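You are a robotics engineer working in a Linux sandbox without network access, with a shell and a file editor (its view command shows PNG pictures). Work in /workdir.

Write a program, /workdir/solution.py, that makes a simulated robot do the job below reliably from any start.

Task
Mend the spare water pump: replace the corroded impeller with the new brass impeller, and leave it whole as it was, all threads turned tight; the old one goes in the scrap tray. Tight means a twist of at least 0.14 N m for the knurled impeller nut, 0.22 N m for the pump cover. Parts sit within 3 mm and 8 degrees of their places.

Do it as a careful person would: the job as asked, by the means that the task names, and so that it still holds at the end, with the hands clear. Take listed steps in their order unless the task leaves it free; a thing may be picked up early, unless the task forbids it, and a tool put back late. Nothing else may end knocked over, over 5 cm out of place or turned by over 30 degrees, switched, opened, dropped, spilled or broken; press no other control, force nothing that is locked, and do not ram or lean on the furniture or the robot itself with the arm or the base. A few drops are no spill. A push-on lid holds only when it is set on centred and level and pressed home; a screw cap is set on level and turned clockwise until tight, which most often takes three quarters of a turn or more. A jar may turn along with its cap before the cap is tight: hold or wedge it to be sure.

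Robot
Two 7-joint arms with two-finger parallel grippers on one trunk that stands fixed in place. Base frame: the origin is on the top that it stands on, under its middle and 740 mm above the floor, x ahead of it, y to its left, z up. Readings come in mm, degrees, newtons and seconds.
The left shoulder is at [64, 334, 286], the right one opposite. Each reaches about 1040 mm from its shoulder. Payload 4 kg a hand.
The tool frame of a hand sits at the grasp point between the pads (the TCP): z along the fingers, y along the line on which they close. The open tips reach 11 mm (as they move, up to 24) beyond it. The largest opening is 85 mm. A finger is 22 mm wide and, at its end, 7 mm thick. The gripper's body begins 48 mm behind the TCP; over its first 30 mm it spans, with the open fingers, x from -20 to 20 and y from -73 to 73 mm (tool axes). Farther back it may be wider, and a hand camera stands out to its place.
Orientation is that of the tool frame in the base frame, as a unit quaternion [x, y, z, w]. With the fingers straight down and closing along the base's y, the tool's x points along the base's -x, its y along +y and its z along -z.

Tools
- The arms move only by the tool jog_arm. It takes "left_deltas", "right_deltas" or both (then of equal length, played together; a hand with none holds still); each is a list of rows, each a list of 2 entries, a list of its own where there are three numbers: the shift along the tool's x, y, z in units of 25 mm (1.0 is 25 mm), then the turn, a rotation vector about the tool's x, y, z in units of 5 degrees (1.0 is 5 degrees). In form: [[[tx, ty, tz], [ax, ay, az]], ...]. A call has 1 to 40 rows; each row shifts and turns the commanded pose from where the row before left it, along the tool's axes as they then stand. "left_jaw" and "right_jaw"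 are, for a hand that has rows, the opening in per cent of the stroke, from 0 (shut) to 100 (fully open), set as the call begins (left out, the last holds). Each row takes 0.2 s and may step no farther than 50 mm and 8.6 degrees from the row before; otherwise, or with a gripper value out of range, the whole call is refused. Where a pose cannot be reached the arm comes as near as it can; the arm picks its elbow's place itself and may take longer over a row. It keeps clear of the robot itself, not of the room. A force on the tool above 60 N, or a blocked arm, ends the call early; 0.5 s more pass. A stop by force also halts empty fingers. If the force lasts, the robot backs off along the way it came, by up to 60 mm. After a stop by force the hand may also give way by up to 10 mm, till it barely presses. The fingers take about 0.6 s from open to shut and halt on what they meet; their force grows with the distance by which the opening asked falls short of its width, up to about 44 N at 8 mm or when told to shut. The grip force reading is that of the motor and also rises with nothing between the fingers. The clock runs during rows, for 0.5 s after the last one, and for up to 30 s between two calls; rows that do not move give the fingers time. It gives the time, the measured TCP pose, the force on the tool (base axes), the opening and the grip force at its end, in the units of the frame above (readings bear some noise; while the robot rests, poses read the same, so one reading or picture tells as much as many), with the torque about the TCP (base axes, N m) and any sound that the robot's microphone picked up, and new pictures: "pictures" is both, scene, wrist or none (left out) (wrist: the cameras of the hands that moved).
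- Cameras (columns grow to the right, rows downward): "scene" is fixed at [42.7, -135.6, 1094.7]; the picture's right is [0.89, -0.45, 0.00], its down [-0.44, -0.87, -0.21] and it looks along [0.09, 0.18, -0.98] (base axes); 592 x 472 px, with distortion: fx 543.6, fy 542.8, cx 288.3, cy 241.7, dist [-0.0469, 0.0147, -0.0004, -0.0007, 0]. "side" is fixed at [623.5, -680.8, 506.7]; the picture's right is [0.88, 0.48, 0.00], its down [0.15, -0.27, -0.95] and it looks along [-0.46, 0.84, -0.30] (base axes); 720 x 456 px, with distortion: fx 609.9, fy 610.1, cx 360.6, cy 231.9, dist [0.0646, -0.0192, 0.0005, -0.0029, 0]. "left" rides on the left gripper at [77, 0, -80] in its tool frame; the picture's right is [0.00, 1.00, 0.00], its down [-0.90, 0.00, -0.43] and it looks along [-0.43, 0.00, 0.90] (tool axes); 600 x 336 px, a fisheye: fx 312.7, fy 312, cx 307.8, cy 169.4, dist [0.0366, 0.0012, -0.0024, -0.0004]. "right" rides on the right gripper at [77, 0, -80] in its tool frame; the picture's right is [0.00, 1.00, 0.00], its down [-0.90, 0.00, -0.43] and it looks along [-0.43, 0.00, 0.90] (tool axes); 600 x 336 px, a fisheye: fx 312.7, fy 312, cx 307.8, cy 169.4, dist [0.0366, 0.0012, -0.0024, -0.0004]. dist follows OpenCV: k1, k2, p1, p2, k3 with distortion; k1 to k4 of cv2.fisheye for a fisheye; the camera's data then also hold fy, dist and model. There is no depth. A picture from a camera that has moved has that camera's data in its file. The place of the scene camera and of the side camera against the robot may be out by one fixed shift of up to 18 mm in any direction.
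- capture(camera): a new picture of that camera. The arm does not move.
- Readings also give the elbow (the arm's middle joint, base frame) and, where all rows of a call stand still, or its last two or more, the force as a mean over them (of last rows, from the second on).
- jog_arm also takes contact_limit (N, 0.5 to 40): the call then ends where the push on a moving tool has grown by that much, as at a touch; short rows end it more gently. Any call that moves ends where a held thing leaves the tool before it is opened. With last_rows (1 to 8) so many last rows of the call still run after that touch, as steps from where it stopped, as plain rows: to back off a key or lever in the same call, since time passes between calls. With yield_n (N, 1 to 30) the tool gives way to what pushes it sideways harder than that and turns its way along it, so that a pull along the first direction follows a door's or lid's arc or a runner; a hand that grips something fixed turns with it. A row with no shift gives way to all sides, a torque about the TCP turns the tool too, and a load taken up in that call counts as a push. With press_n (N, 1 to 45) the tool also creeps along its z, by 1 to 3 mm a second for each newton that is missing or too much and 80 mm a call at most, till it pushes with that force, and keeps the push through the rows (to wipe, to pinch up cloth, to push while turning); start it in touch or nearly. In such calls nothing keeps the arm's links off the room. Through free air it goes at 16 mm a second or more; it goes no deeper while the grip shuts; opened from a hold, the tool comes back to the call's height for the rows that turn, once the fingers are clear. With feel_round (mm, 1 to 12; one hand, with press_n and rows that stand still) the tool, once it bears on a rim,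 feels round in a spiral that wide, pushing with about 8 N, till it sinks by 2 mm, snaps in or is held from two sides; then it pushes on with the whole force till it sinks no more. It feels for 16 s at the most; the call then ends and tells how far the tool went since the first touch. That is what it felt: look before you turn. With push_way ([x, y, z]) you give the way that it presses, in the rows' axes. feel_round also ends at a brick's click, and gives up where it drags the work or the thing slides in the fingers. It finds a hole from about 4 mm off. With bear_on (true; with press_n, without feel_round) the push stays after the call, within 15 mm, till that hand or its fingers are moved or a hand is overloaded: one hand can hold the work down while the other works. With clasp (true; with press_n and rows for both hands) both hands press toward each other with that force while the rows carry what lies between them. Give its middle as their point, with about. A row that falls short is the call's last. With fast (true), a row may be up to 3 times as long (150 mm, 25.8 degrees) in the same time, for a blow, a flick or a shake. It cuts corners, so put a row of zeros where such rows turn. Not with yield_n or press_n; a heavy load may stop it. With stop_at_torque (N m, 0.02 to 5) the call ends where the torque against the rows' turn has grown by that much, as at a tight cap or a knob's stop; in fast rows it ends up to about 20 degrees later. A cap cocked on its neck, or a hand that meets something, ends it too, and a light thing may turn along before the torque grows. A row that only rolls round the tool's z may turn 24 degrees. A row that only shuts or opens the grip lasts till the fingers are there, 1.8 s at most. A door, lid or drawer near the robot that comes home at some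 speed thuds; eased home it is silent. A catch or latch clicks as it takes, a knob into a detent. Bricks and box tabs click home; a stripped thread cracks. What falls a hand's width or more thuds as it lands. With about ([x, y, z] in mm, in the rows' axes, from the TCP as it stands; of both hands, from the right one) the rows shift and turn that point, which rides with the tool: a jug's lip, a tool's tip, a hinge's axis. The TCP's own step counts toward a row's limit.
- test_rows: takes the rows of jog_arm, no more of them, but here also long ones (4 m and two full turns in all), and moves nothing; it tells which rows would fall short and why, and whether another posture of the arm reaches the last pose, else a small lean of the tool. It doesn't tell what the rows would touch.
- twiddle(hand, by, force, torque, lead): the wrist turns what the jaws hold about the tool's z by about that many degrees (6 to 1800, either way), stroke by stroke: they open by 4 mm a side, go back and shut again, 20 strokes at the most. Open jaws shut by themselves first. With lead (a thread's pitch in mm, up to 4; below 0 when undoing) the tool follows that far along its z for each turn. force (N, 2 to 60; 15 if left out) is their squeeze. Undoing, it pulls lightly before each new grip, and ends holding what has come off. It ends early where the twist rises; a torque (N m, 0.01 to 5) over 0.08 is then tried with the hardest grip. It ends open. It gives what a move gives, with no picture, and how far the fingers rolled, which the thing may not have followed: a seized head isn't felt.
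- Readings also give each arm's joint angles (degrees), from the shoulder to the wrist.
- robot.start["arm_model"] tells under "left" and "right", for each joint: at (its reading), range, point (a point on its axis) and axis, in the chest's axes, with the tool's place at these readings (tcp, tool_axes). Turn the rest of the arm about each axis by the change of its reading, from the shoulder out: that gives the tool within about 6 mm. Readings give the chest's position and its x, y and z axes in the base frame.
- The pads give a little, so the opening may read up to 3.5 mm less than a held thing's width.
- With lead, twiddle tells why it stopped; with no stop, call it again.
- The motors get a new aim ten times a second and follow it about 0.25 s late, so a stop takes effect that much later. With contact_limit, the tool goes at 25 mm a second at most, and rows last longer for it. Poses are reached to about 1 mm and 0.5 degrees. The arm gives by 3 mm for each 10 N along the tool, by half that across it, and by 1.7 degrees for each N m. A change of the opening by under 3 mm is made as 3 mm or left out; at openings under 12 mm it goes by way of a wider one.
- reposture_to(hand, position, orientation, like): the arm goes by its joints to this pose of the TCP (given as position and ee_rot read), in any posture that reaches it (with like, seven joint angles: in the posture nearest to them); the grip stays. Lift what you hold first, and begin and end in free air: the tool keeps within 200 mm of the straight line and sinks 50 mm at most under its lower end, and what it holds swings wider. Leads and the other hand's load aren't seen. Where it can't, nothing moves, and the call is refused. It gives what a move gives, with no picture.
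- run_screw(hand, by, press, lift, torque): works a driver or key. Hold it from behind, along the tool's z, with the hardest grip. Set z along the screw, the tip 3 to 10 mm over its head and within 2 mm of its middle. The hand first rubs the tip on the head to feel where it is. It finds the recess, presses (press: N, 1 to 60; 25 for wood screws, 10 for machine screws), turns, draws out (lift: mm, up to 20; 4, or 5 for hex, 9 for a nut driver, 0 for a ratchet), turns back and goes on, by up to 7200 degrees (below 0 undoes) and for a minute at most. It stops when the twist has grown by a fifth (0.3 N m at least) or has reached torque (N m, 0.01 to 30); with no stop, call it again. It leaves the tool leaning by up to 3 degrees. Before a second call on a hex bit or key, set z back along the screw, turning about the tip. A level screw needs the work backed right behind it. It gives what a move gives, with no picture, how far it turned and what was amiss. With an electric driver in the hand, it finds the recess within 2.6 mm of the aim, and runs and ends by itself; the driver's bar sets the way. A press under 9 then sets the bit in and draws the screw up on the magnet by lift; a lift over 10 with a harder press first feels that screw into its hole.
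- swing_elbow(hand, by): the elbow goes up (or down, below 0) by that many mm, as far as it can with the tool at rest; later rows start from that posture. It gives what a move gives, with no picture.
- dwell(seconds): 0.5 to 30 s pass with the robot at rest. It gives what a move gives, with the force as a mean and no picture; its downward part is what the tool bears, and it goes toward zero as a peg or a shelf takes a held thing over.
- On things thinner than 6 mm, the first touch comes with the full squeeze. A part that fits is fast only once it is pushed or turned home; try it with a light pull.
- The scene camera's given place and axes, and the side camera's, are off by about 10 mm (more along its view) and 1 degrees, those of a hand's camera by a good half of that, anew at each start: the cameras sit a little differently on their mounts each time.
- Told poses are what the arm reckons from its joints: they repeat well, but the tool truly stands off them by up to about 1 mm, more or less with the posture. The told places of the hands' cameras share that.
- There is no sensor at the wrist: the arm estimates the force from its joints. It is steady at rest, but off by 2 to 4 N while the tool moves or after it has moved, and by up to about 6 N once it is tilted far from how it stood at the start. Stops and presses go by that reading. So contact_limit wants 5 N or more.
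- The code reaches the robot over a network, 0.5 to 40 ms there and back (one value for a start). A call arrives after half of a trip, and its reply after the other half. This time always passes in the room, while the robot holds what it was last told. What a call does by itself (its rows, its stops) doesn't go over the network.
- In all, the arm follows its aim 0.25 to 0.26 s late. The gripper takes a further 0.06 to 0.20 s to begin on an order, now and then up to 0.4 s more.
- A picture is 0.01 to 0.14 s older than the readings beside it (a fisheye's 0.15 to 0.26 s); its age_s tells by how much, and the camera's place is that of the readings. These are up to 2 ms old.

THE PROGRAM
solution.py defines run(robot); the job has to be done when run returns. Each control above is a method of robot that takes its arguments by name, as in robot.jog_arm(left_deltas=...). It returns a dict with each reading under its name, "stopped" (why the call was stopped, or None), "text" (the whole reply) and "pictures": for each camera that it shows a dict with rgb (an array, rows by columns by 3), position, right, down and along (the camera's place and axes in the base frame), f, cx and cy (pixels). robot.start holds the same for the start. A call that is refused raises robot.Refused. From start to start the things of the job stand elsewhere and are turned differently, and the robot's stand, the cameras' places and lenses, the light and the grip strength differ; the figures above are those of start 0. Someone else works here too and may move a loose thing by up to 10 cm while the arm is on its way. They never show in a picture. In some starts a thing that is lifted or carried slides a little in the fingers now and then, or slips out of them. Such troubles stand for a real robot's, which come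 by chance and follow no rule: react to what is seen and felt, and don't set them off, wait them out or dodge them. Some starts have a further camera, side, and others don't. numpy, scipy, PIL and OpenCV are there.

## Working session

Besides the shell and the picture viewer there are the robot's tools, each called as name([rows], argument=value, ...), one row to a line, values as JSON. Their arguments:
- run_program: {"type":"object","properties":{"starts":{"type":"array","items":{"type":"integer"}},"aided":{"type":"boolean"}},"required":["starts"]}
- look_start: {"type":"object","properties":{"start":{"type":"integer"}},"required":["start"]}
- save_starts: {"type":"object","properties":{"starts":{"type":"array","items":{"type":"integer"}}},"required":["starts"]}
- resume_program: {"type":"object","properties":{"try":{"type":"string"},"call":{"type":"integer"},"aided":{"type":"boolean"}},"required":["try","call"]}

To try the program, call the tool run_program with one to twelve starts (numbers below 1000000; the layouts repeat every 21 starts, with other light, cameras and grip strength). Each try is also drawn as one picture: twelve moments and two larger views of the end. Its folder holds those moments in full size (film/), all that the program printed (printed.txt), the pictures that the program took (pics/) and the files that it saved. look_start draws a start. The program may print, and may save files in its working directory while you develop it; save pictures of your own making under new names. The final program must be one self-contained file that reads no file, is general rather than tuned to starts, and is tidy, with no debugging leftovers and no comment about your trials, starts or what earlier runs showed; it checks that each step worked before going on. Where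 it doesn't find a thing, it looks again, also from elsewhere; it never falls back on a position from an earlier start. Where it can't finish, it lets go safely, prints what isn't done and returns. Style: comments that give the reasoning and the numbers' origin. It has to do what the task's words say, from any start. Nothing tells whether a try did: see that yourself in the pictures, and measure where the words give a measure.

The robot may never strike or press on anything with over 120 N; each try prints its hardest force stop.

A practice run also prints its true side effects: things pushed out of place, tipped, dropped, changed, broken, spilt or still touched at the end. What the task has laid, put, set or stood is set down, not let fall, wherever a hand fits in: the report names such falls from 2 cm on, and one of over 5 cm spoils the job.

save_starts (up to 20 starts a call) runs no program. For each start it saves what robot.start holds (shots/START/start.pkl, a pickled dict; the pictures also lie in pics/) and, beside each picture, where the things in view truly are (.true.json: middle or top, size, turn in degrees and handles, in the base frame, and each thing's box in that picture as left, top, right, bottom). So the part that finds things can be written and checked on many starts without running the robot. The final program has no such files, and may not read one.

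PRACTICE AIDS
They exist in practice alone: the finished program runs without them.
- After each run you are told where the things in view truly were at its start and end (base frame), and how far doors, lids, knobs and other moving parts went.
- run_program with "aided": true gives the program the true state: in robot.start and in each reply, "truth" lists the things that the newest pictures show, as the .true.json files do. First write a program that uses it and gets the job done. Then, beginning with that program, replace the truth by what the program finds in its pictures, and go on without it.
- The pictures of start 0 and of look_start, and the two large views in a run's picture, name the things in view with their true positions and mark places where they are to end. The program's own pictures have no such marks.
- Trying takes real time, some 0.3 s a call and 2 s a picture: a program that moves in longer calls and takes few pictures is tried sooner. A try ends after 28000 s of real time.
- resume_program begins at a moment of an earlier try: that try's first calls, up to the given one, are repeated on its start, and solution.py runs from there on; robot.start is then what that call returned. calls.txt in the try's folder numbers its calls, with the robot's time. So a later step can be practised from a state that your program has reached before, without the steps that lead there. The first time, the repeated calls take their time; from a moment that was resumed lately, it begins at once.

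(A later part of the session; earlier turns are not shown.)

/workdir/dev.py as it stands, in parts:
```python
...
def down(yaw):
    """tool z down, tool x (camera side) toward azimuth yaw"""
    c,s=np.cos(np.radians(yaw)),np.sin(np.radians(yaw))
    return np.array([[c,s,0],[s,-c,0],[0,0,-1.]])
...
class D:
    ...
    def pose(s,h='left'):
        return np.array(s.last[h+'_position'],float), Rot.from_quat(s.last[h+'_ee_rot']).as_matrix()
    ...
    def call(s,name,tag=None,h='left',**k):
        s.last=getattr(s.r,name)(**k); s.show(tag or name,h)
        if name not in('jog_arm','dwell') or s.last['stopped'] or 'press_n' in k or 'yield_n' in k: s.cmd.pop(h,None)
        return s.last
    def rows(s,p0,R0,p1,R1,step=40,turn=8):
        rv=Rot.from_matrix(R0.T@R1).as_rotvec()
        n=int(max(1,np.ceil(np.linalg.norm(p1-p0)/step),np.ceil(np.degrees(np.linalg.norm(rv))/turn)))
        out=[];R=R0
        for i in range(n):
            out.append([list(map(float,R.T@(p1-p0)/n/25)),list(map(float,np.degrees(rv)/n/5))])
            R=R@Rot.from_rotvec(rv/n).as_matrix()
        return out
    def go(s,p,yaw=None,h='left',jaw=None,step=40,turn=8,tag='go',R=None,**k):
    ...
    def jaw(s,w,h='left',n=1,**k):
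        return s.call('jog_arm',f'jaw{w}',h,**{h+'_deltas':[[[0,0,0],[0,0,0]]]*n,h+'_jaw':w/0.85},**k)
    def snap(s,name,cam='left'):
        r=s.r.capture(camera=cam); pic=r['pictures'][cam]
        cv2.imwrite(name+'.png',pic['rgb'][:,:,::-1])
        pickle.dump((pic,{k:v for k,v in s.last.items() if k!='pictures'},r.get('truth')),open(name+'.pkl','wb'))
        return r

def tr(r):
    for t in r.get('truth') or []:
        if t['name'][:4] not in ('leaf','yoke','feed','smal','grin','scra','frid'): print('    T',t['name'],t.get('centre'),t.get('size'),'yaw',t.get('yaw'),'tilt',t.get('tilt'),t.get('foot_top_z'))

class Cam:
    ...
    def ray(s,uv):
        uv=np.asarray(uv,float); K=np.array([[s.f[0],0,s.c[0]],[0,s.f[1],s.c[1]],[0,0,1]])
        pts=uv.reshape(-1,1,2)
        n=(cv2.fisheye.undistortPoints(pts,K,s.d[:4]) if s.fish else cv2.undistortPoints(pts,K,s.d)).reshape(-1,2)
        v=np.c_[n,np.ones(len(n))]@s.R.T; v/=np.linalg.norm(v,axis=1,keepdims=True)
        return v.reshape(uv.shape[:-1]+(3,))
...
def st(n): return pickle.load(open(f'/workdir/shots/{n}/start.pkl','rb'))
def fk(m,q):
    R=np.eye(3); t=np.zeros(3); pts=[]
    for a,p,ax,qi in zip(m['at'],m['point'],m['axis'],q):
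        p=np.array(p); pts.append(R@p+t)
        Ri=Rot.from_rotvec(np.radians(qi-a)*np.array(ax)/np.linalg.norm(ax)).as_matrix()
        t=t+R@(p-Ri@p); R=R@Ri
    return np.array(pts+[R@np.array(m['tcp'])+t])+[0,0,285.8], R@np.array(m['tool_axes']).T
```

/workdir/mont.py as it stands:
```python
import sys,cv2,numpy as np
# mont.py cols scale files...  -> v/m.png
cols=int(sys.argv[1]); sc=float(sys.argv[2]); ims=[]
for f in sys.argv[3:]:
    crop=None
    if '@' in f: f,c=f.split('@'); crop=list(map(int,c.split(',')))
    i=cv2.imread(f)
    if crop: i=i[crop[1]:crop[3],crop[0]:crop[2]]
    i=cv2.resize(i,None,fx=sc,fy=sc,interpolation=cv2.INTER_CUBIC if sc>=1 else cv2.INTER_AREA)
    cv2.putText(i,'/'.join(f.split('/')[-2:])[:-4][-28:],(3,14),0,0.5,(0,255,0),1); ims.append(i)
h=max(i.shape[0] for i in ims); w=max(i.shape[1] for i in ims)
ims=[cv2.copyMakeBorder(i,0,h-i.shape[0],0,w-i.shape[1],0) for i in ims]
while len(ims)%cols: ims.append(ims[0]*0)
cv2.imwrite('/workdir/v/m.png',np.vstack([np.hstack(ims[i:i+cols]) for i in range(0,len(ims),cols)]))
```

View /workdir/v/m.png

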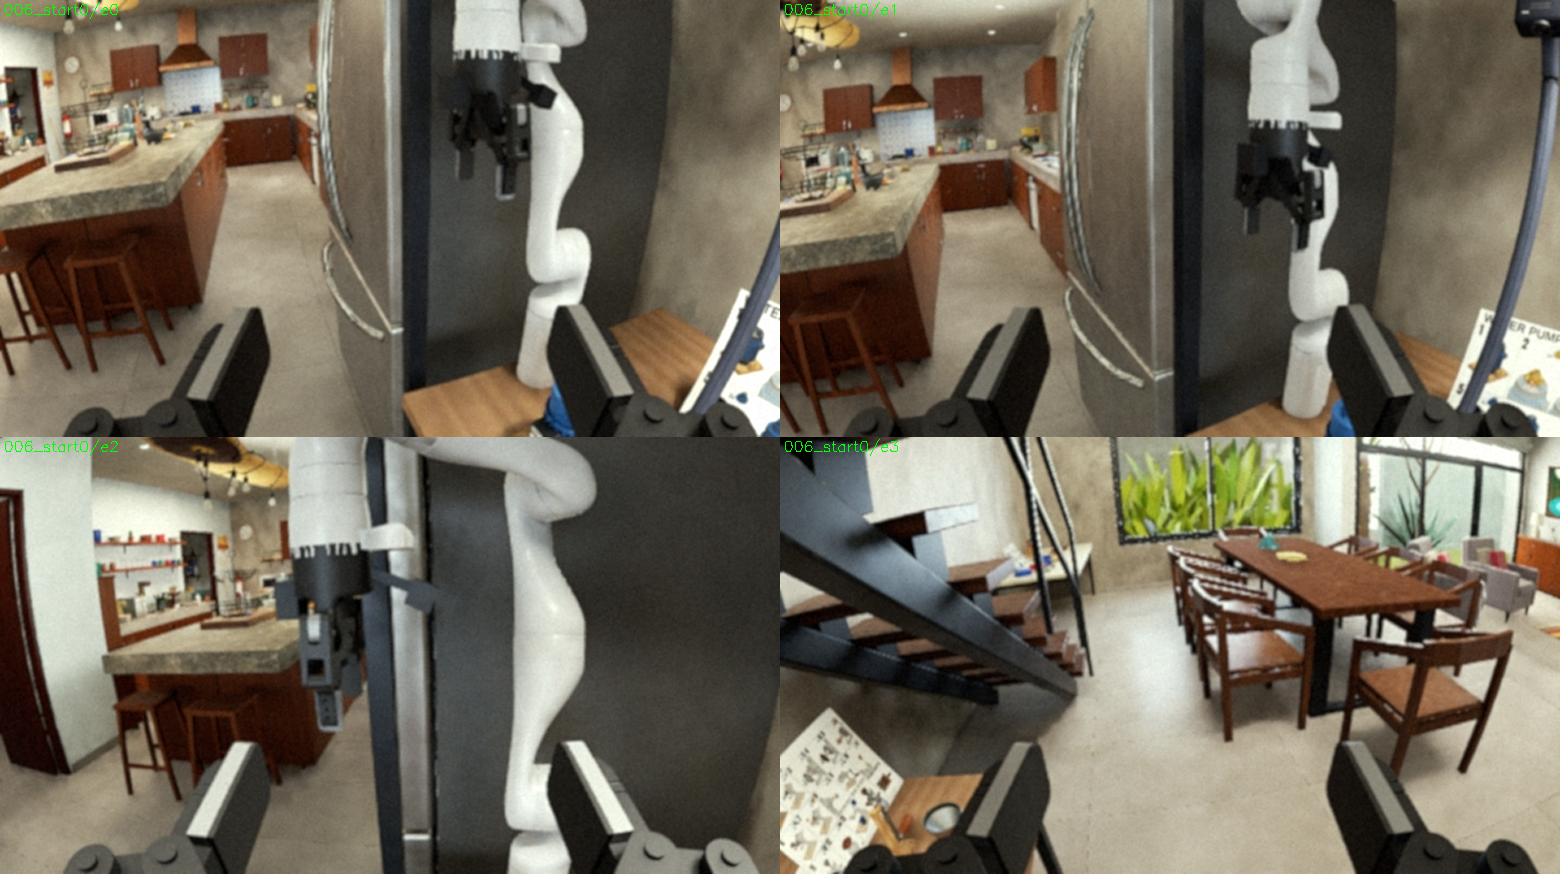

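```bash
cd /workdir; cat > /tmp/t.py <<'E'
import sys; sys.path.insert(0,'/workdir')
from dev import *
R='/workdir/runs/006_start0/'
for side in (0,1):
  A=[];b=[]
  for n,u,v in (('e0',(404,429),300),('e1',(394,420),300),('e2',(371,395),243)):
    c=Cam(pickle.load(open(R+n+'.pkl','rb'))[0]); r=c.ray([u[side]/1.3,v/1.3]); nn=np.array([-r[1],r[0]]); nn/=np.linalg.norm(nn); A.append(nn); b.append(nn@c.p[:2])
    print(n,c.p,r)
  x=np.linalg.lstsq(np.array(A),np.array(b),rcond=None)[0]; print(x,np.array(A)@x-b)
c=Cam(pickle.load(open(R+'e3.pkl','rb'))[0]); print(c.p)
for uv in ((0,85),(100,150),(200,210),(280,258)):
    r=c.ray(np.array(uv)/1.3); print(c.p+r*(300-c.p[0])/r[0])
m=st(0)['arm_model']['right']
print(fk(m,[80.0, -23.5, 51.1, 83.6, 16.1, 111.9, 162.6])[0])
for n in (5,8,15,7):
    print(fk(m,st(n)['right_joint angles'])[0][3:].round().tolist())
E
python3 /tmp/t.py
```

```text
e0 [549.3 183.6 588.9] [-0.29 -0.8  -0.52]
e1 [657.  156.8 622.1] [-0.43 -0.79 -0.44]
e2 [203.2 143.8 604.7] [ 0.17 -0.94 -0.29]
[ 312.64 -464.56] [ 1.06 -0.85 -0.26]
e0 [549.3 183.6 588.9] [-0.35 -0.78 -0.52]
e1 [657.  156.8 622.1] [-0.49 -0.75 -0.44]
e2 [203.2 143.8 604.7] [ 0.11 -0.95 -0.3 ]
[ 271.09 -436.8 ] [ 0.9  -0.72 -0.21]
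[638.5 170.1 679.6]
[300.   512.39 712.19]
[300.   671.88 601.13]
[300.   979.99 384.35]
[ 300.   1680.04 -127.91]
[[  60.   -330.    157.5 ]
 [  65.27 -330.96  285.8 ]
 [  57.03 -414.65  478.75]
 [  39.31 -492.08  673.68]
 [ 214.   -406.57  748.82]
 [ 304.32 -365.62  786.06]
 [ 296.89 -359.02  618.86]
 [ 290.75 -353.62  477.1 ]]
[[179.0, -274.0, 686.0], [355.0, -384.0, 697.0], [443.0, -443.0, 703.0], [443.0, -443.0, 536.0], [444.0, -443.0, 394.0]]
[[230.0, -252.0, 663.0], [365.0, -409.0, 686.0], [432.0, -490.0, 699.0], [432.0, -490.0, 531.0], [432.0, -490.0, 389.0]]
[[130.0, -523.0, 653.0], [272.0, -376.0, 695.0], [347.0, -304.0, 715.0], [346.0, -303.0, 548.0], [347.0, -303.0, 406.0]]
[[186.0, -498.0, 650.0], [315.0, -336.0, 673.0], [383.0, -256.0, 683.0], [383.0, -255.0, 516.0], [383.0, -255.0, 374.0]]
```

```bash
cd /workdir
cat > /tmp/t.py <<'E'
import sys; sys.path.insert(0,'/workdir')
from dev import *
def seg(P,n=12): return np.vstack([np.linspace(P[i],P[i+1],n) for i in range(1,len(P)-1)])
for park in ([-45,3,-55,88,0,45],[0,0,-8,88,0,45]):
  print(park, fk(st(0)['arm_model']['right'],park+[0])[0][3:].round().tolist())
  for n in range(20):
    s=st(n); m=s['arm_model']['right']; q0=np.array(s['right_joint angles']); q1=np.array(park+[q0[6]],float)
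    A=n not in (2,3,4,6,9,16,18)
    L=seg(fk(s['arm_model']['left'],s['left_joint angles'])[0])
    ways=[q0,q1]
    if q0[0]-q0[2]<0:
        mid=q0.copy(); mid[2]=q0[0]-(park[0]-park[2]); ways=[q0,mid,q1]
    out=[]
    for W in ([q0,q1],ways):
      dp=[];dl=[];ds=[]
      for a,b in zip(W,W[1:]):
       for t in np.linspace(0,1,20):
        P=seg(fk(m,a+(b-a)*t)[0]); PA=P if A else np.c_[-P[:,1]-50,P[:,0]-150,P[:,2]]
        dd=np.maximum(np.abs(PA[:,:2]-[292,-457])-21,0); dp.append(np.hypot(*dd.T).min())
        dl.append(np.linalg.norm(P[:,None]-L[None],axis=2).min()); ds.append(((712-0.69*(PA[:,1]-512)-PA[:,2])*0.82).min())
      out.append(f'post {dp[0]:.0f}/{min(dp):.0f} left {dl[0]:.0f}/{min(dl):.0f} stair {ds[0]:.0f}/{min(ds):.0f}')
    if A or n in(2,3): print(n,'A' if A else 'B',' | '.join(out if len(ways)>2 else out[:1]))
E
python3 /tmp/t.py
```

```text
[-45, 3, -55, 88, 0, 45] [[66.0, -348.0, 706.0], [270.0, -305.0, 708.0], [375.0, -287.0, 708.0], [491.0, -261.0, 590.0], [590.0, -239.0, 490.0]]
0 A post 156/128 left 257/216 stair 357/357
1 A post 140/128 left 305/181 stair 397/380
2 B post 337/337 left 393/227 stair 150/150 | post 337/334 left 393/219 stair 150/145
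3 B post 347/342 left 319/211 stair 154/154 | post 347/342 left 319/154 stair 154/142
5 A post 67/51 left 433/325 stair 466/455 | post 67/67 left 433/235 stair 466/453
7 A post 29/29 left 339/271 stair 458/379
8 A post 58/26 left 314/227 stair 472/455 | post 58/58 left 314/108 stair 472/455
10 A post 84/84 left 336/265 stair 461/412
11 A post 193/128 left 268/262 stair 347/347
12 A post 168/128 left 283/216 stair 380/380
13 A post 154/128 left 334/281 stair 365/363
14 A post 138/128 left 364/271 stair 390/377
15 A post 41/41 left 342/247 stair 459/379
17 A post 127/127 left 356/185 stair 455/399
19 A post 78/78 left 392/314 stair 462/407
[0, 0, -8, 88, 0, 45] [[59.0, -335.0, 707.0], [265.0, -300.0, 714.0], [369.0, -285.0, 718.0], [491.0, -268.0, 603.0], [593.0, -254.0, 506.0]]
0 A post 156/135 left 257/225 stair 357/357
1 A post 140/135 left 305/197 stair 397/392
2 B post 337/337 left 393/235 stair 150/150 | post 337/334 left 393/234 stair 150/146
3 B post 347/345 left 319/212 stair 154/149 | post 347/345 left 319/166 stair 154/142
5 A post 67/65 left 433/333 stair 466/446 | post 67/67 left 433/246 stair 466/446
7 A post 29/29 left 339/296 stair 458/402
8 A post 58/52 left 314/234 stair 472/446 | post 58/58 left 314/117 stair 472/446
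10 A post 84/84 left 336/288 stair 461/424
11 A post 193/135 left 268/263 stair 347/347
12 A post 168/135 left 283/225 stair 380/380
13 A post 154/135 left 334/292 stair 365/365
14 A post 138/135 left 364/285 stair 390/388
15 A post 41/41 left 342/278 stair 459/402
17 A post 127/127 left 356/204 stair 455/415
19 A post 78/78 left 392/338 stair 462/422
```

```bash
cd /workdir; cat >> dev.py <<'E'
def park(d,q=(0,0,-8,88,0,45)):
    q=list(q)+[d.last['right_joint angles'][6]]
    P,R=fk(d.r.start['arm_model']['right'],q)
    d.call('reposture_to','park','right',hand='right',position=list(map(float,P[-1])),orientation=list(map(float,Rot.from_matrix(R).as_quat())),like=q)
    print(d.last['right_joint angles'])
def can(d,ways):
    p0,R0=d.cmd.get('left') or d.pose(); rows=[]
    for p,y in ways:
        p=np.array(p,float); R=down(y) if np.isscalar(y) else y
        rows+=d.rows(p0,R0,p,R,1000,170); p0,R0=p,R
    return d.r.test_rows(left_deltas=rows)['text']
E
cat > solution.py <<'E'
import sys,os; sys.path.insert(0,'/workdir')
from dev import *
def run(robot):
    d=D(robot); park(d)
    d.go([200,-150,330],-90); d.go([200,-150,330],-20)
    print(can(d,[([20,-200,300],-90),([20,-200,150],-90)]))
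    for yaw in range(-240,121,30):
        print('pump',yaw,can(d,[([200,-150,330],(yaw-20)/2),([200,-150,330],yaw),([20,-200,300],yaw),([20,-200,150],yaw)])[:130].replace('\n',' '))
    for p in ([157,-326],[165,-346],[174,-321],[140,-330]):
      for yaw in (-90,-45,0,45,90):
        print(p,yaw,can(d,[([200,-150,330],yaw),([250,-200,200],yaw),([250,-200,80],yaw),(p+[80],yaw),(p+[25],yaw)])[:130].replace('\n',' '))
    d.snap('s0','side'); d.snap('s1','scene')
E
```

```text
(no output)
```

run_program(starts=[18], aided=true)

```text
start 18: the program ran to its end; ended at 10 s after 39 calls; force stops 0; side effects: none; picture: runs/007_start18/film.png
truly, at the start (base frame, mm): new brass impeller middle [157.0, -326.0, 12.0], turned -17.0 degrees; pump cover middle [20.0, -200.0, 169.0], turned 0.0 degrees; scrap tray top [210.0, -180.0, 4.0], turned -90.0 degrees; leaflet middle [332.0, 48.0, 133.0], turned -16.0 degrees
truly, at the end (base frame, mm): new brass impeller middle [157.0, -326.0, 12.0], turned -17.0 degrees; pump cover middle [20.0, -200.0, 169.0], turned 0.0 degrees; scrap tray top [210.0, -180.0, 4.0], turned -90.0 degrees; scrap tray middle [210.0, -180.0, 11.0], turned 0.0 degrees; leaflet middle [332.0, 48.0, 133.0], turned -16.0 degrees; yoke middle [386.0, -195.0, 19.0], turned 0.0 degrees; feed auger middle [465.0, -324.0, 24.0], turned 0.0 degrees; small enamel cup middle [490.0, -230.0, 17.0], turned 0.0 degrees
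 short by 45.0 mm and 0.0 degrees; no clear postu
[157, -326] -45 left hand would fall short: row 4, 5 (row 4: the arm would meet the robot's body; short by 38.0 mm and 0.0 degrees; no clear postu
[157, -326] 0 left hand would fall short: row 4, 5 (row 4: the arm would meet the robot's body; short by 24.0 mm and 0.0 degrees; no clear postu
[157, -326] 45 left hand would fall short: row 4, 5 (row 4: the arm would meet the robot's body; short by 18.0 mm and 0.0 degrees; no clear postu
[157, -326] 90 left hand would fall short: row 4, 5 (row 4: the arm would meet the robot's body; short by 45.0 mm and 0.0 degrees; no clear postu
[165, -346] -90 left hand would fall short: row 4, 5 (row 4: the arm would meet the robot's body; short by 50.0 mm and 0.0 degrees; no clear postu
[165, -346] -45 left hand would fall short: row 5 (row 5: the arm would meet the robot's body; short by 55.0 mm and 0.0 degrees; no clear posture 
[165, -346] 0 left hand would fall short: row 4, 5 (row 4: the arm would meet the robot's body; short by 15.0 mm and 0.0 degrees; no clear postu
[165, -346] 45 left hand would fall short: row 4, 5 (row 4: the arm would meet the robot's body; short by 7.0 mm and 0.0 degrees; no clear postur
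[165, -346] 90 left hand would fall short: row 4, 5 (row 4: the arm would meet the robot's body; short by 50.0 mm and 0.0 degrees; no clear postu
[174, -321] -90 left hand would fall short: row 4, 5 (row 4: the arm would meet the robot's body; short by 27.0 mm and 0.0 degrees; no clear postu
[174, -321] -45 every row is in reach
[174, -321] 0 every row is in reach
[174, -321] 45 every row is in reach
[174, -321] 90 left hand would fall short: row 4, 5 (row 4: the arm would meet the robot's body; short by 27.0 mm and 0.0 degrees; no clear postu
[140, -330] -90 left hand would fall short: row 4, 5 (row 4: the arm would meet the robot's body; short by 61.0 mm and 0.0 degrees; no clear postu
[140, -330] -45 left hand would fall short: row 4, 5 (row 4: the arm would meet the robot's body; short by 61.0 mm and 0.0 degrees; no clear postu
[140, -330] 0 left hand would fall short: row 4, 5 (row 4: the arm would meet the robot's body; short by 44.0 mm and 0.0 degrees; no clear postu
[140, -330] 45 left hand would fall short: row 4, 5 (row 4: the arm would meet the robot's body; short by 43.0 mm and 0.0 degrees; no clear postu
[140, -330] 90 left hand would fall short: row 4, 5 (row 4: the arm would meet the robot's body; short by 61.0 mm and 0.0 degrees; no clear postu
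```

```bash
cd /workdir; R=$(ls -d runs/*|tail -1); head -c 1500 $R/printed.txt; python3 mont.py 2 1 $R/s0.png $R/s1.png
```

```text
[park] t=3.5 p=[ 593.5 -253.4  506. ] yaw=-144.0 tilt=46.79 F=[-2.0, -0.2, -0.2] T=[-0.11, -0.21, 0.01] w=85.2 g=0.1 q7=-160.1 stop=
[-8.9, 0.4, -17.0, 87.4, 0.2, 45.4, -160.1]
[go] t=6.5 p=[ 199.9 -150.7  330.1] yaw=-89.7 tilt=0.26 F=[-0.8, -0.8, 1.2] T=[0.2, -0.25, -0.11] w=85.2 g=0.1 q7=21.7 stop=
[go] t=8.8 p=[ 199.9 -150.2  330.3] yaw=-19.9 tilt=0.16 F=[0.4, -1.5, -0.3] T=[0.2, -0.01, -0.1] w=85.2 g=0.0 q7=-42.7 stop=
left hand would fall short: row 2 (row 2: the arm would meet the other arm; short by 96.0 mm and 0.0 degrees; no clear posture reaches the last pose from here; it does with the tool turned by [0.0, -15.0, 0.0] degrees about the base axes)
pump -240 every row is in reach
pump -210 every row is in reach
pump -180 left hand would fall short: row 4 (row 4: the arm would meet the other arm; short by 123.0 mm and 0.0 degrees; another posture of 
pump -150 left hand would fall short: row 4 (row 4: the arm would meet the other arm; short by 131.0 mm and 0.0 degrees; another posture of 
pump -120 left hand would fall short: row 4 (row 4: the arm would meet the other arm; short by 19.0 mm and 0.0 degrees; no clear posture rea
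pump -90 left hand would fall short: row 4 (row 4: the arm would meet the other arm; short by 96.0 mm and 0.0 degrees; no clear posture rea
pump -60 left hand would fall short: row 4 (row 4: the arm would meet the other arm; short by 104.0 mm and 0.0 degrees; no clear posture re
pump -30 left hand would fall short: row 4 (row 4: the arm would me
```

View /workdir/v/m.png

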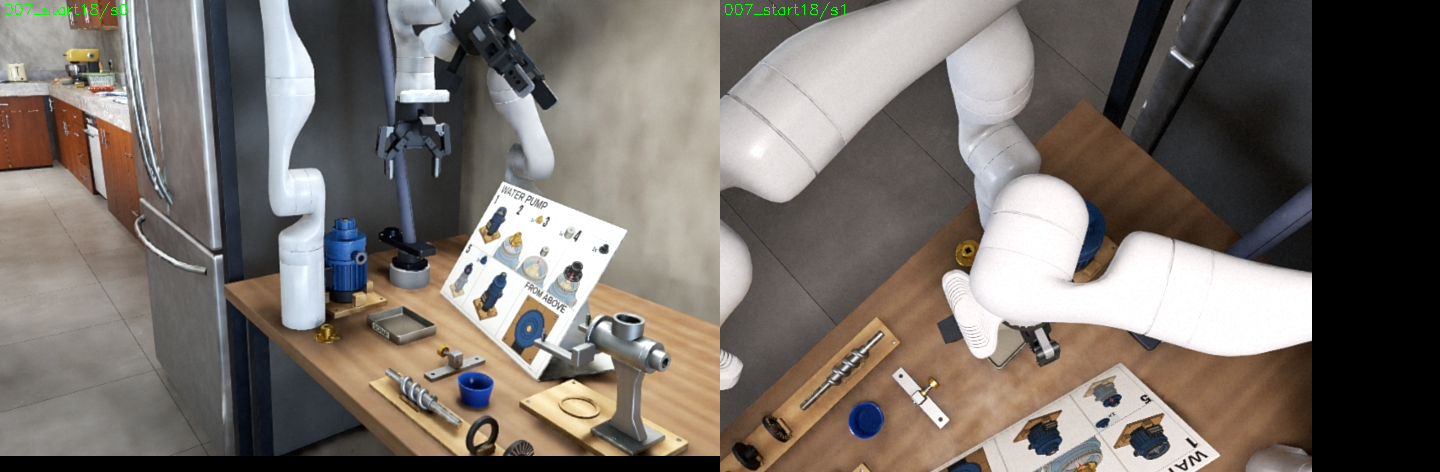

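```bash
cd /workdir; R=$(ls -d runs/*|tail -1); grep ^pump $R/printed.txt | sed 's/left hand would fall short//' | cut -c1-100
```

```text
pump -240 every row is in reach
pump -210 every row is in reach
pump -180 : row 4 (row 4: the arm would meet the other arm; short by 123.0 mm and 0.0 degrees; anoth
pump -150 : row 4 (row 4: the arm would meet the other arm; short by 131.0 mm and 0.0 degrees; anoth
pump -120 : row 4 (row 4: the arm would meet the other arm; short by 19.0 mm and 0.0 degrees; no cle
pump -90 : row 4 (row 4: the arm would meet the other arm; short by 96.0 mm and 0.0 degrees; no clea
pump -60 : row 4 (row 4: the arm would meet the other arm; short by 104.0 mm and 0.0 degrees; no cle
pump -30 : row 4 (row 4: the arm would meet the other arm; short by 36.0 mm and 0.0 degrees; no clea
pump 0 : row 4 (row 4: the arm would meet the other arm; short by 123.0 mm and 0.0 degrees; another 
pump 30 : row 4 (row 4: the arm would meet the other arm; short by 133.0 mm and 0.0 degrees; another
pump 60 every row is in reach
pump 90 every row is in reach
pump 120 : row 3, 4 (row 3: the arm would meet the robot's body; short by 87.0 mm and 0.0 degrees; a
```

```bash
cd /workdir; cat > solution.py <<'E'
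import sys,os,re; sys.path.insert(0,'/workdir')
from dev import *
def short(t):
    if t.startswith('every'): return 'ok'
    m=re.search(r'row (\d+): (.*?); short by ([\d.]+)',t); w=m.group(2)
    return ('O' if 'other' in w else 'B' if 'body' in w else 'J')+m.group(1)+':'+m.group(3).split('.')[0]
def tilted(yaw,t): return down(yaw)@Rot.from_rotvec([0,np.radians(t),0]).as_matrix()
def run(robot):
    d=D(robot); d.go([250,-50,400],-90)
    for q in ((-73,20,-108,80,0,45),(107,-20,72,80,0,45)):
      park(d,q)
      for w in (85,68,34):
        d.jaw(w)
        print(w,[(yaw,short(can(d,[([20,-130,330],(yaw-90)/2),([20,-130,330],yaw),([20,-200,300],yaw),([20,-200,185 if w>50 else 160],yaw)]))) for yaw in range(-270,91,30)])
      for p in ([157,-326],[174,-321],[140,-330]):
        print(p,[(yaw,t,short(can(d,[([250,-150,330],yaw),([250,-200,200],yaw),([250,-200,80],tilted(yaw,t)),(p+[80],tilted(yaw,t)),(p+[25],tilted(yaw,t))]))) for yaw in (0,30) for t in (0,-10,-20)])
E
```

```text
(no output)
```

run_program(starts=[18], aided=true)

```text
start 18: the program ran to its end; ended at 26 s after 123 calls; force stops 0; side effects: none; picture: runs/008_start18/film.png
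truly, at the start (base frame, mm): new brass impeller middle [157.0, -326.0, 12.0], turned -17.0 degrees; pump cover middle [20.0, -200.0, 169.0], turned 0.0 degrees; scrap tray top [210.0, -180.0, 4.0], turned -90.0 degrees; leaflet middle [332.0, 48.0, 133.0], turned -16.0 degrees
truly, at the end (base frame, mm): new brass impeller middle [157.0, -326.0, 12.0], turned -17.0 degrees; pump cover middle [20.0, -200.0, 169.0], turned 0.0 degrees; scrap tray top [210.0, -180.0, 4.0], turned -90.0 degrees; leaflet middle [332.0, 48.0, 133.0], turned -16.0 degrees; scrap tray middle [210.0, -180.0, 11.0], turned 0.0 degrees; yoke middle [386.0, -195.0, 19.0], turned 0.0 degrees
ok'), (-90, 'O4:22'), (-60, 'O4:44'), (-30, 'ok'), (0, 'ok'), (30, 'ok'), (60, 'ok'), (90, 'ok')]
[jaw68] t=10.4 p=[250.5 -50.2 399.4] yaw=-90.1 tilt=0.11 F=[0.7, 0.0, 0.0] T=[-0.07, 0.04, -0.05] w=68.4 g=0.0 q7=30.8 stop=
68 [(-270, 'ok'), (-240, 'ok'), (-210, 'ok'), (-180, 'ok'), (-150, 'ok'), (-120, 'ok'), (-90, 'O4:22'), (-60, 'O4:44'), (-30, 'ok'), (0, 'ok'), (30, 'ok'), (60, 'ok'), (90, 'ok')]
[jaw34] t=12.0 p=[250.4 -50.2 399.4] yaw=-90.1 tilt=0.11 F=[0.6, 0.1, 0.0] T=[-0.07, 0.04, -0.04] w=34.5 g=0.1 q7=30.8 stop=
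34 [(-270, 'ok'), (-240, 'ok'), (-210, 'ok'), (-180, 'ok'), (-150, 'ok'), (-120, 'ok'), (-90, 'O4:47'), (-60, 'O4:69'), (-30, 'ok'), (0, 'ok'), (30, 'ok'), (60, 'ok'), (90, 'ok')]
[157, -326] [(0, 0, 'B4:24'), (0, -10, 'ok'), (0, -20, 'ok'), (30, 0, 'B4:24'), (30, -10, 'B4:5'), (30, -20, 'ok')]
[174, -321] [(0, 0, 'ok'), (0, -10, 'ok'), (0, -20, 'ok'), (30, 0, 'ok'), (30, -10, 'ok'), (30, -20, 'ok')]
[140, -330] [(0, 0, 'B4:44'), (0, -10, 'B4:25'), (0, -20, 'ok'), (30, 0, 'B4:44'), (30, -10, 'B4:27'), (30, -20, 'B4:7')]
[park] t=21.6 p=[ 557.9 -101.3  629.4] yaw=-130.3 tilt=63.37 F=[-0.4, -0.8, 0.0] T=[-0.08, 0.08, 0.01] w=85.2 g=0.0 q7=-153.1 stop=
[103.9, -17.8, 72.4, 80.5, -5.5, 44.6, -153.1]
[jaw85] t=22.7 p=[250.5 -50.2 399.3] yaw=-90.1 tilt=0.11 F=[0.6, 0.0, 0.1] T=[-0.07, 0.02, -0.04] w=85.2 g=0.0 q7=30.8 stop=
85 [(-270, 'ok'), (-240, 'ok'), (-210, 'ok'), (-180, 'ok'), (-150, 'ok'), (-120, 'ok'), (-90, 'O4:49'), (-60, 'O4:36'), (-30, 'ok'), (0, 'ok'), (30, 'ok'), (60, 'ok'), (90, 'ok')]
[jaw68] t=24.0 p=[250.5 -50.2 399.3] yaw=-90.1 tilt=0.11 F=[0.6, 0.0, 0.0] T=[-0.07, 0.04, -0.05] w=68.4 g=0.0 q7=30.8 stop=
68 [(-270, 'ok'), (-240, 'ok'), (-210, 'ok'), (-180, 'ok'), (-150, 'ok'), (-120, 'ok'), (-90, 'O4:49'), (-60, 'O4:36'), (-30, 'ok'), (0, 'ok'), (30, 'ok'), (60, 'ok'), (90, 'ok')]
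[jaw34] t=25.5 p=[250.5 -50.2 399.3] yaw=-90.1 tilt=0.11 F=[0.6, 0.0, 0.0] T=[-0.07, 0.02, -0.03] w=34.5 g=0.1 q7=30.8 stop=
34 [(-270, 'ok'), (-240, 'ok'), (-210, 'ok'), (-180, 'ok'), (-150, 'ok'), (-120, 'ok'), (-90, 'O4:74'), (-60, 'O4:61'), (-30, 'ok'), (0, 'ok'), (30, 'ok'), (60, 'ok'), (90, 'ok')]
[157, -326] [(0, 0, 'O4:49'), (0, -10, 'ok'), (0, -20, 'ok'), (30, 0, 'O4:49'), (30, -10, 'B4:5'), (30, -20, 'ok')]
[174, -321] [(0, 0, 'O4:34'), (0, -10, 'ok'), (0, -20, 'ok'), (30, 0, 'O4:34'), (30, -10, 'ok'), (30, -20, 'ok')]
[140, -330] [(0, 0, 'O4:64'), (0, -10, 'B4:25'), (0, -20, 'ok'), (30, 0, 'O4:64'), (30, -10, 'B4:27'), (30, -20, 'B4:7')]
```

```bash
cd /workdir; R=$(ls -d runs/*|tail -1); grep -v "^\[jaw" $R/printed.txt | head -8
```

```text
[go] t=3.0 p=[250.3 -50.2 399.3] yaw=-89.8 tilt=0.26 F=[0.6, 0.0, 0.0] T=[-0.06, 0.02, -0.06] w=85.2 g=0.0 q7=30.5 stop=
[park] t=8.2 p=[ 536.2 -108.2  629.4] yaw=-137.3 tilt=62.91 F=[-0.5, -0.2, -2.0] T=[0.1, -0.14, -0.01] w=85.2 g=0.1 q7=-157.2 stop=
[-74.7, 18.2, -106.9, 79.8, -4.2, 45.3, -157.2]
85 [(-270, 'ok'), (-240, 'ok'), (-210, 'ok'), (-180, 'ok'), (-150, 'ok'), (-120, 'ok'), (-90, 'O4:22'), (-60, 'O4:44'), (-30, 'ok'), (0, 'ok'), (30, 'ok'), (60, 'ok'), (90, 'ok')]
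68 [(-270, 'ok'), (-240, 'ok'), (-210, 'ok'), (-180, 'ok'), (-150, 'ok'), (-120, 'ok'), (-90, 'O4:22'), (-60, 'O4:44'), (-30, 'ok'), (0, 'ok'), (30, 'ok'), (60, 'ok'), (90, 'ok')]
34 [(-270, 'ok'), (-240, 'ok'), (-210, 'ok'), (-180, 'ok'), (-150, 'ok'), (-120, 'ok'), (-90, 'O4:47'), (-60, 'O4:69'), (-30, 'ok'), (0, 'ok'), (30, 'ok'), (60, 'ok'), (90, 'ok')]
[157, -326] [(0, 0, 'B4:24'), (0, -10, 'ok'), (0, -20, 'ok'), (30, 0, 'B4:24'), (30, -10, 'B4:5'), (30, -20, 'ok')]
[174, -321] [(0, 0, 'ok'), (0, -10, 'ok'), (0, -20, 'ok'), (30, 0, 'ok'), (30, -10, 'ok'), (30, -20, 'ok')]
```

```bash
cd /workdir
cat >> dev.py <<'E'
def chk(d,p,tol=2.5):
    assert np.linalg.norm(d.pose()[0]-np.array(p))<tol,('short',d.pose()[0],p)
def setdown(d,xy,zc,zhi,yaw,w):
    p=d.pose()[0]; d.go([p[0],p[1],zhi]); d.go([*xy,zhi],yaw); d.go([*xy,zc+10]); chk(d,[*xy,zc+10])
    d.go([*xy,zc-8],step=1.5,contact_limit=6); assert d.last['stopped']
    d.jaw(w); d.go([*xy,zc+60])
E
cat > solution.py <<'E'
import sys,os; sys.path.insert(0,'/workdir')
from dev import *
def run(robot):
    d=D(robot); C=np.array([150,-130,0.])
    park(d,(-20,0,-20,88,0,92)); d.go([250,-50,400],-90); park(d,(-73,20,-108,80,0,45))
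    d.go(C+[0,0,260],-90); z=189.
    for i in range(12):
        d.go(C+[0,0,z],-90,jaw=70,turn=20)
        d.jaw(0)
        d.go(C+[0,0,z+0.6],0,turn=15)
        d.go(C+[0,0,z+1.2],90,turn=15); z+=1.2
        if i<2: d.jaw(70); continue
        d.go(C+[0,0,z+5],step=1,contact_limit=8)
        if not d.last['stopped']: break
        d.go(C+[0,0,z])
        d.jaw(70)
    d.go(C+[0,0,z+50],step=10,contact_limit=10); d.go(C+[0,0,250],0)
    setdown(d,[285,-270],49,250,0,75); tr(d.snap('h2'))
    d.go([285,-270,230]); d.go(C+[0,0,230],0); tr(d.snap('d0'))
    d.go(C+[0,0,200],0,jaw=55); d.snap('d1')
    d.go(C+[0,0,176],step=3,contact_limit=8); d.snap('d4')
    d.jaw(0); d.snap('d5')
    d.go(C+[0,0,186],step=2,contact_limit=10)
    d.go(C+[0,0,225],step=10,contact_limit=10); tr(d.snap('d6')); d.snap('s0','side')
    setdown(d,[290,-160],36,225,0,55); tr(d.snap('h3')); d.snap('s1','side')
    d.go([290,-160,230]); d.go(C+[0,0,230],0); tr(d.snap('e0'))
    d.go(C+[0,0,190],0); d.snap('e1'); d.go(C+[-60,0,200],0); d.snap('e2');
    d.go(C+[0,0,190],-90); d.snap('e3')
E
```

```text
(no output)
```

run_program(starts=[0], aided=true)

```text
start 0: the program crashed; ended at 123 s after 90 calls; force stops 0; side effects: none; picture: runs/009_start0/film.png
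truly, at the start (base frame, mm): new brass impeller middle [262.0, -32.0, 12.0], turned 66.0 degrees; pump cover middle [150.0, -130.0, 169.0], turned 90.0 degrees; scrap tray top [130.0, 60.0, 4.0], turned 0.0 degrees
truly, at the end (base frame, mm): new brass impeller middle [262.0, -32.0, 12.0], turned 66.0 degrees; pump cover middle [150.0, -130.0, 172.0], turned -89.0 degrees; scrap tray top [130.0, 60.0, 4.0], turned 0.0 degrees; scrap tray middle [130.0, 60.0, 11.0], turned 90.0 degrees
.  -130.3  196.3] yaw=133.3 tilt=0.11 F=[-0.6, 0.8, -0.3] T=[-0.29, -0.08, 0.0] w=55.7 g=43.4 q7=-175.3 stop=
[go] t=105.8 p=[ 150.  -130.3  196.3] yaw=133.3 tilt=0.11 F=[-0.4, 0.8, -0.3] T=[-0.32, 0.05, 0.06] w=55.7 g=43.3 q7=-175.3 stop=
     > left hand out of reach, approached as far as the arm can: row 1 (row 1: the arm would meet the robot's body; short by 0.0 mm and 15.0 degrees)
[go] t=106.6 p=[ 150.  -130.3  196.3] yaw=133.3 tilt=0.11 F=[-0.8, 0.8, 0.1] T=[-0.28, -0.19, -0.04] w=55.7 g=43.2 q7=-175.3 stop=
     > left hand out of reach, approached as far as the arm can: row 1 (row 1: the arm would meet the robot's body; short by 0.0 mm and 15.0 degrees)
[go] t=108.0 p=[ 150.  -130.3  196.3] yaw=133.3 tilt=0.11 F=[-0.5, 1.3, -0.3] T=[-0.26, -0.15, 0.03] w=55.7 g=43.1 q7=-175.3 stop=stopped in row 5 (left hand): the force on the tool changed by as much as was asked; the c
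[go] t=108.7 p=[ 150.  -130.3  196.3] yaw=133.3 tilt=0.16 F=[1.4, -2.3, -15.3] T=[-0.45, 0.13, 0.06] w=55.7 g=43.6 q7=-175.4 stop=
[jaw70] t=110.1 p=[ 150.  -130.3  196.4] yaw=133.3 tilt=0.11 F=[-0.5, 1.0, -0.3] T=[-0.29, -0.06, 0.01] w=70.1 g=0.1 q7=-175.4 stop=
[go] t=112.6 p=[ 149.9 -129.9  253.6] yaw=133.2 tilt=0.11 F=[-0.4, 0.7, -1.9] T=[-0.13, 0.02, 0.12] w=70.1 g=0.1 q7=-175.5 stop=
[go] t=116.5 p=[ 150.5 -130.6  250.4] yaw=-0.1 tilt=0.11 F=[-0.2, 1.0, 0.0] T=[-0.13, 0.03, 0.04] w=70.1 g=0.1 q7=-60.7 stop=
[go] t=117.2 p=[ 150.4 -130.4  250.2] yaw=0.1 tilt=0.11 F=[0.0, 1.0, 0.2] T=[-0.15, 0.06, 0.02] w=70.1 g=0.0 q7=-60.9 stop=
[go] t=119.0 p=[ 286.1 -270.2  249.4] yaw=0.1 tilt=0.23 F=[0.4, 0.6, -0.5] T=[0.04, 0.19, 0.08] w=70.1 g=0.0 q7=-57.9 stop=
[go] t=120.5 p=[ 285.2 -270.5   59.3] yaw=0.1 tilt=0.11 F=[1.9, 0.6, -0.1] T=[-0.18, 0.45, 0.13] w=70.1 g=0.0 q7=-51.7 stop=
[go] t=123.4 p=[ 284.9 -269.9   41. ] yaw=0.1 tilt=0.11 F=[-1.9, 0.6, 0.2] T=[-0.05, -0.25, 0.26] w=70.1 g=0.0 q7=-51.3 stop=
Traceback (most recent call last):
  File "solution.py", line 18, in run
    setdown(d,[285,-270],49,250,0,75); tr(d.snap('h2'))
    ~~~~~~~^^^^^^^^^^^^^^^^^^^^^^^^^^
  File "/workdir/dev.py", line 105, in setdown
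    d.go([*xy,zc-8],step=1.5,contact_limit=6); assert d.last['stopped']
                                                      ~~~~~~^^^^^^^^^^^
AssertionError
```

```bash
cd /workdir; R=$(ls -d runs/*|tail -1); tail -1 $R/calls.txt; grep -n "jaw0\|stop=s\|park\|^\[-\|heard" $R/printed.txt | cut -c1-170; python3 mont.py 3 1.6 $R/{d1,d5,d6,h3,e1,e2}.png@130,0,480,336
```

```text
90 123.4 s jog_arm
1:[park] t=5.3 p=[ 370.2 -327.5  407.9] yaw=145.7 tilt=0.32 F=[-2.5, -0.1, -0.7] T=[0.21, -0.29, -0.21] w=85.1 g=0.0 q7=145.3 stop=
4:[park] t=13.8 p=[ 535.5 -108.3  629.7] yaw=152.9 tilt=62.97 F=[-2.1, -0.2, -3.3] T=[0.12, -0.38, -0.47] w=85.1 g=0.1 q7=143.1 stop=
5:[-71.9, 20.9, -108.5, 79.8, 2.7, 45.2, 143.1]
8:[jaw0] t=18.2 p=[ 149.7 -129.9  189.8] yaw=-90.0 tilt=0.26 F=[0.3, 1.4, -1.0] T=[-0.41, 0.12, 0.37] w=56.0 g=43.1 q7=14.9 stop=
13:[jaw0] t=27.5 p=[ 149.8 -130.4  191.1] yaw=-90.2 tilt=0.32 F=[0.0, 2.0, -1.6] T=[-0.32, -0.14, -0.07] w=56.0 g=43.7 q7=-24.5 stop=
18:[jaw0] t=37.2 p=[ 149.9 -130.3  192.4] yaw=-89.8 tilt=0.16 F=[-0.5, -0.4, -0.3] T=[0.16, 0.06, 0.26] w=56.0 g=43.7 q7=-27.2 stop=
21:[go] t=42.2 p=[ 149.8 -129.5  193.4] yaw=90.6 tilt=0.16 F=[3.0, 1.0, -3.1] T=[0.04, 0.46, 0.12] w=56.0 g=43.6 q7=-133.5 stop=stopped in row 5 (left hand): the force on
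26:[jaw0] t=47.9 p=[ 150.3 -130.4  192.8] yaw=133.2 tilt=0.11 F=[0.0, 2.5, 0.5] T=[-0.49, -0.06, 0.16] w=55.7 g=44.0 q7=-175.2 stop=
31:[go] t=50.8 p=[ 150.3 -130.4  192.8] yaw=133.2 tilt=0.00 F=[-0.4, 2.2, 0.3] T=[-0.41, -0.18, 0.11] w=55.7 g=43.2 q7=-175.2 stop=stopped in row 5 (left hand): the force
36:[jaw0] t=54.8 p=[ 149.8 -130.   193.8] yaw=133.3 tilt=0.11 F=[-0.9, 1.5, -0.2] T=[-0.3, -0.11, 0.02] w=55.7 g=43.9 q7=-175.4 stop=
41:[go] t=57.7 p=[ 149.8 -130.   193.8] yaw=133.3 tilt=0.11 F=[-1.3, 1.0, -0.3] T=[-0.29, -0.19, 0.01] w=55.7 g=43.8 q7=-175.4 stop=stopped in row 5 (left hand): the forc
46:[jaw0] t=61.7 p=[ 149.7 -130.   194.8] yaw=133.3 tilt=0.11 F=[0.0, 2.1, 0.0] T=[-0.39, 0.08, 0.01] w=55.7 g=43.4 q7=-175.5 stop=
51:[go] t=64.5 p=[ 149.7 -130.   194.8] yaw=133.3 tilt=0.11 F=[-0.6, 2.2, -0.4] T=[-0.33, -0.16, -0.03] w=55.7 g=43.3 q7=-175.5 stop=stopped in row 4 (left hand): the for
56:[jaw0] t=68.3 p=[ 150.  -130.3  196. ] yaw=133.3 tilt=0.11 F=[-0.4, 1.3, 0.0] T=[-0.34, 0.08, 0.06] w=55.7 g=43.7 q7=-175.5 stop=
61:[go] t=71.2 p=[ 150.1 -130.3  196. ] yaw=133.3 tilt=0.11 F=[-1.0, 1.7, 0.0] T=[-0.3, -0.21, 0.0] w=55.7 g=43.2 q7=-175.6 stop=stopped in row 5 (left hand): the force o
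66:[jaw0] t=75.7 p=[ 150.1 -130.3  196.1] yaw=133.3 tilt=0.11 F=[-0.6, 1.4, 0.5] T=[-0.36, -0.12, 0.0] w=55.7 g=43.5 q7=-175.5 stop=
71:[go] t=78.7 p=[ 150.1 -130.3  196.1] yaw=133.2 tilt=0.11 F=[-1.1, 1.7, 0.2] T=[-0.25, -0.27, 0.0] w=55.7 g=43.6 q7=-175.5 stop=stopped in row 5 (left hand): the force 
76:[jaw0] t=82.9 p=[ 150.  -130.3  196.1] yaw=133.3 tilt=0.11 F=[-0.5, 1.3, 0.2] T=[-0.32, 0.0, 0.02] w=55.7 g=44.1 q7=-175.6 stop=
81:[go] t=85.8 p=[ 150.  -130.3  196.1] yaw=133.2 tilt=0.11 F=[-0.9, 1.3, 0.1] T=[-0.25, -0.19, -0.01] w=55.7 g=42.8 q7=-175.6 stop=stopped in row 5 (left hand): the forc
86:[jaw0] t=90.4 p=[ 150.  -130.3  196.1] yaw=133.3 tilt=0.11 F=[-0.4, 1.0, -0.3] T=[-0.29, 0.0, -0.02] w=55.7 g=43.6 q7=-175.6 stop=
91:[go] t=93.4 p=[ 150.  -130.3  196.1] yaw=133.3 tilt=0.11 F=[-0.4, 1.3, -0.3] T=[-0.27, -0.14, -0.01] w=55.7 g=42.6 q7=-175.1 stop=stopped in row 5 (left hand): the for
96:[jaw0] t=97.8 p=[ 150.  -130.3  196.2] yaw=133.3 tilt=0.11 F=[-0.6, 0.8, -0.3] T=[-0.3, -0.1, 0.0] w=55.7 g=43.1 q7=-175.2 stop=
101:[go] t=100.7 p=[ 150.  -130.3  196.2] yaw=133.3 tilt=0.11 F=[-0.4, 1.2, -0.4] T=[-0.26, -0.08, 0.03] w=55.7 g=43.3 q7=-175.2 stop=stopped in row 5 (left hand): the fo
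106:[jaw0] t=105.1 p=[ 150.  -130.3  196.3] yaw=133.3 tilt=0.11 F=[-0.6, 0.8, -0.3] T=[-0.29, -0.08, 0.0] w=55.7 g=43.4 q7=-175.3 stop=
111:[go] t=108.0 p=[ 150.  -130.3  196.3] yaw=133.3 tilt=0.11 F=[-0.5, 1.3, -0.3] T=[-0.26, -0.15, 0.03] w=55.7 g=43.1 q7=-175.3 stop=stopped in row 5 (left hand): the fo[ WARN:0@0.008] global loadsave.cpp:275 findDecoder imread_('runs/009_start0/d1.png'): can't open/read file: check file path/integrity
Traceback (most recent call last):
  File "/workdir/mont.py", line 8, in <module>
    if crop: i=i[crop[1]:crop[3],crop[0]:crop[2]]
               ~^^^^^^^^^^^^^^^^^^^^^^^^^^^^^^^^^
TypeError: 'NoneType' object is not subscriptable
```

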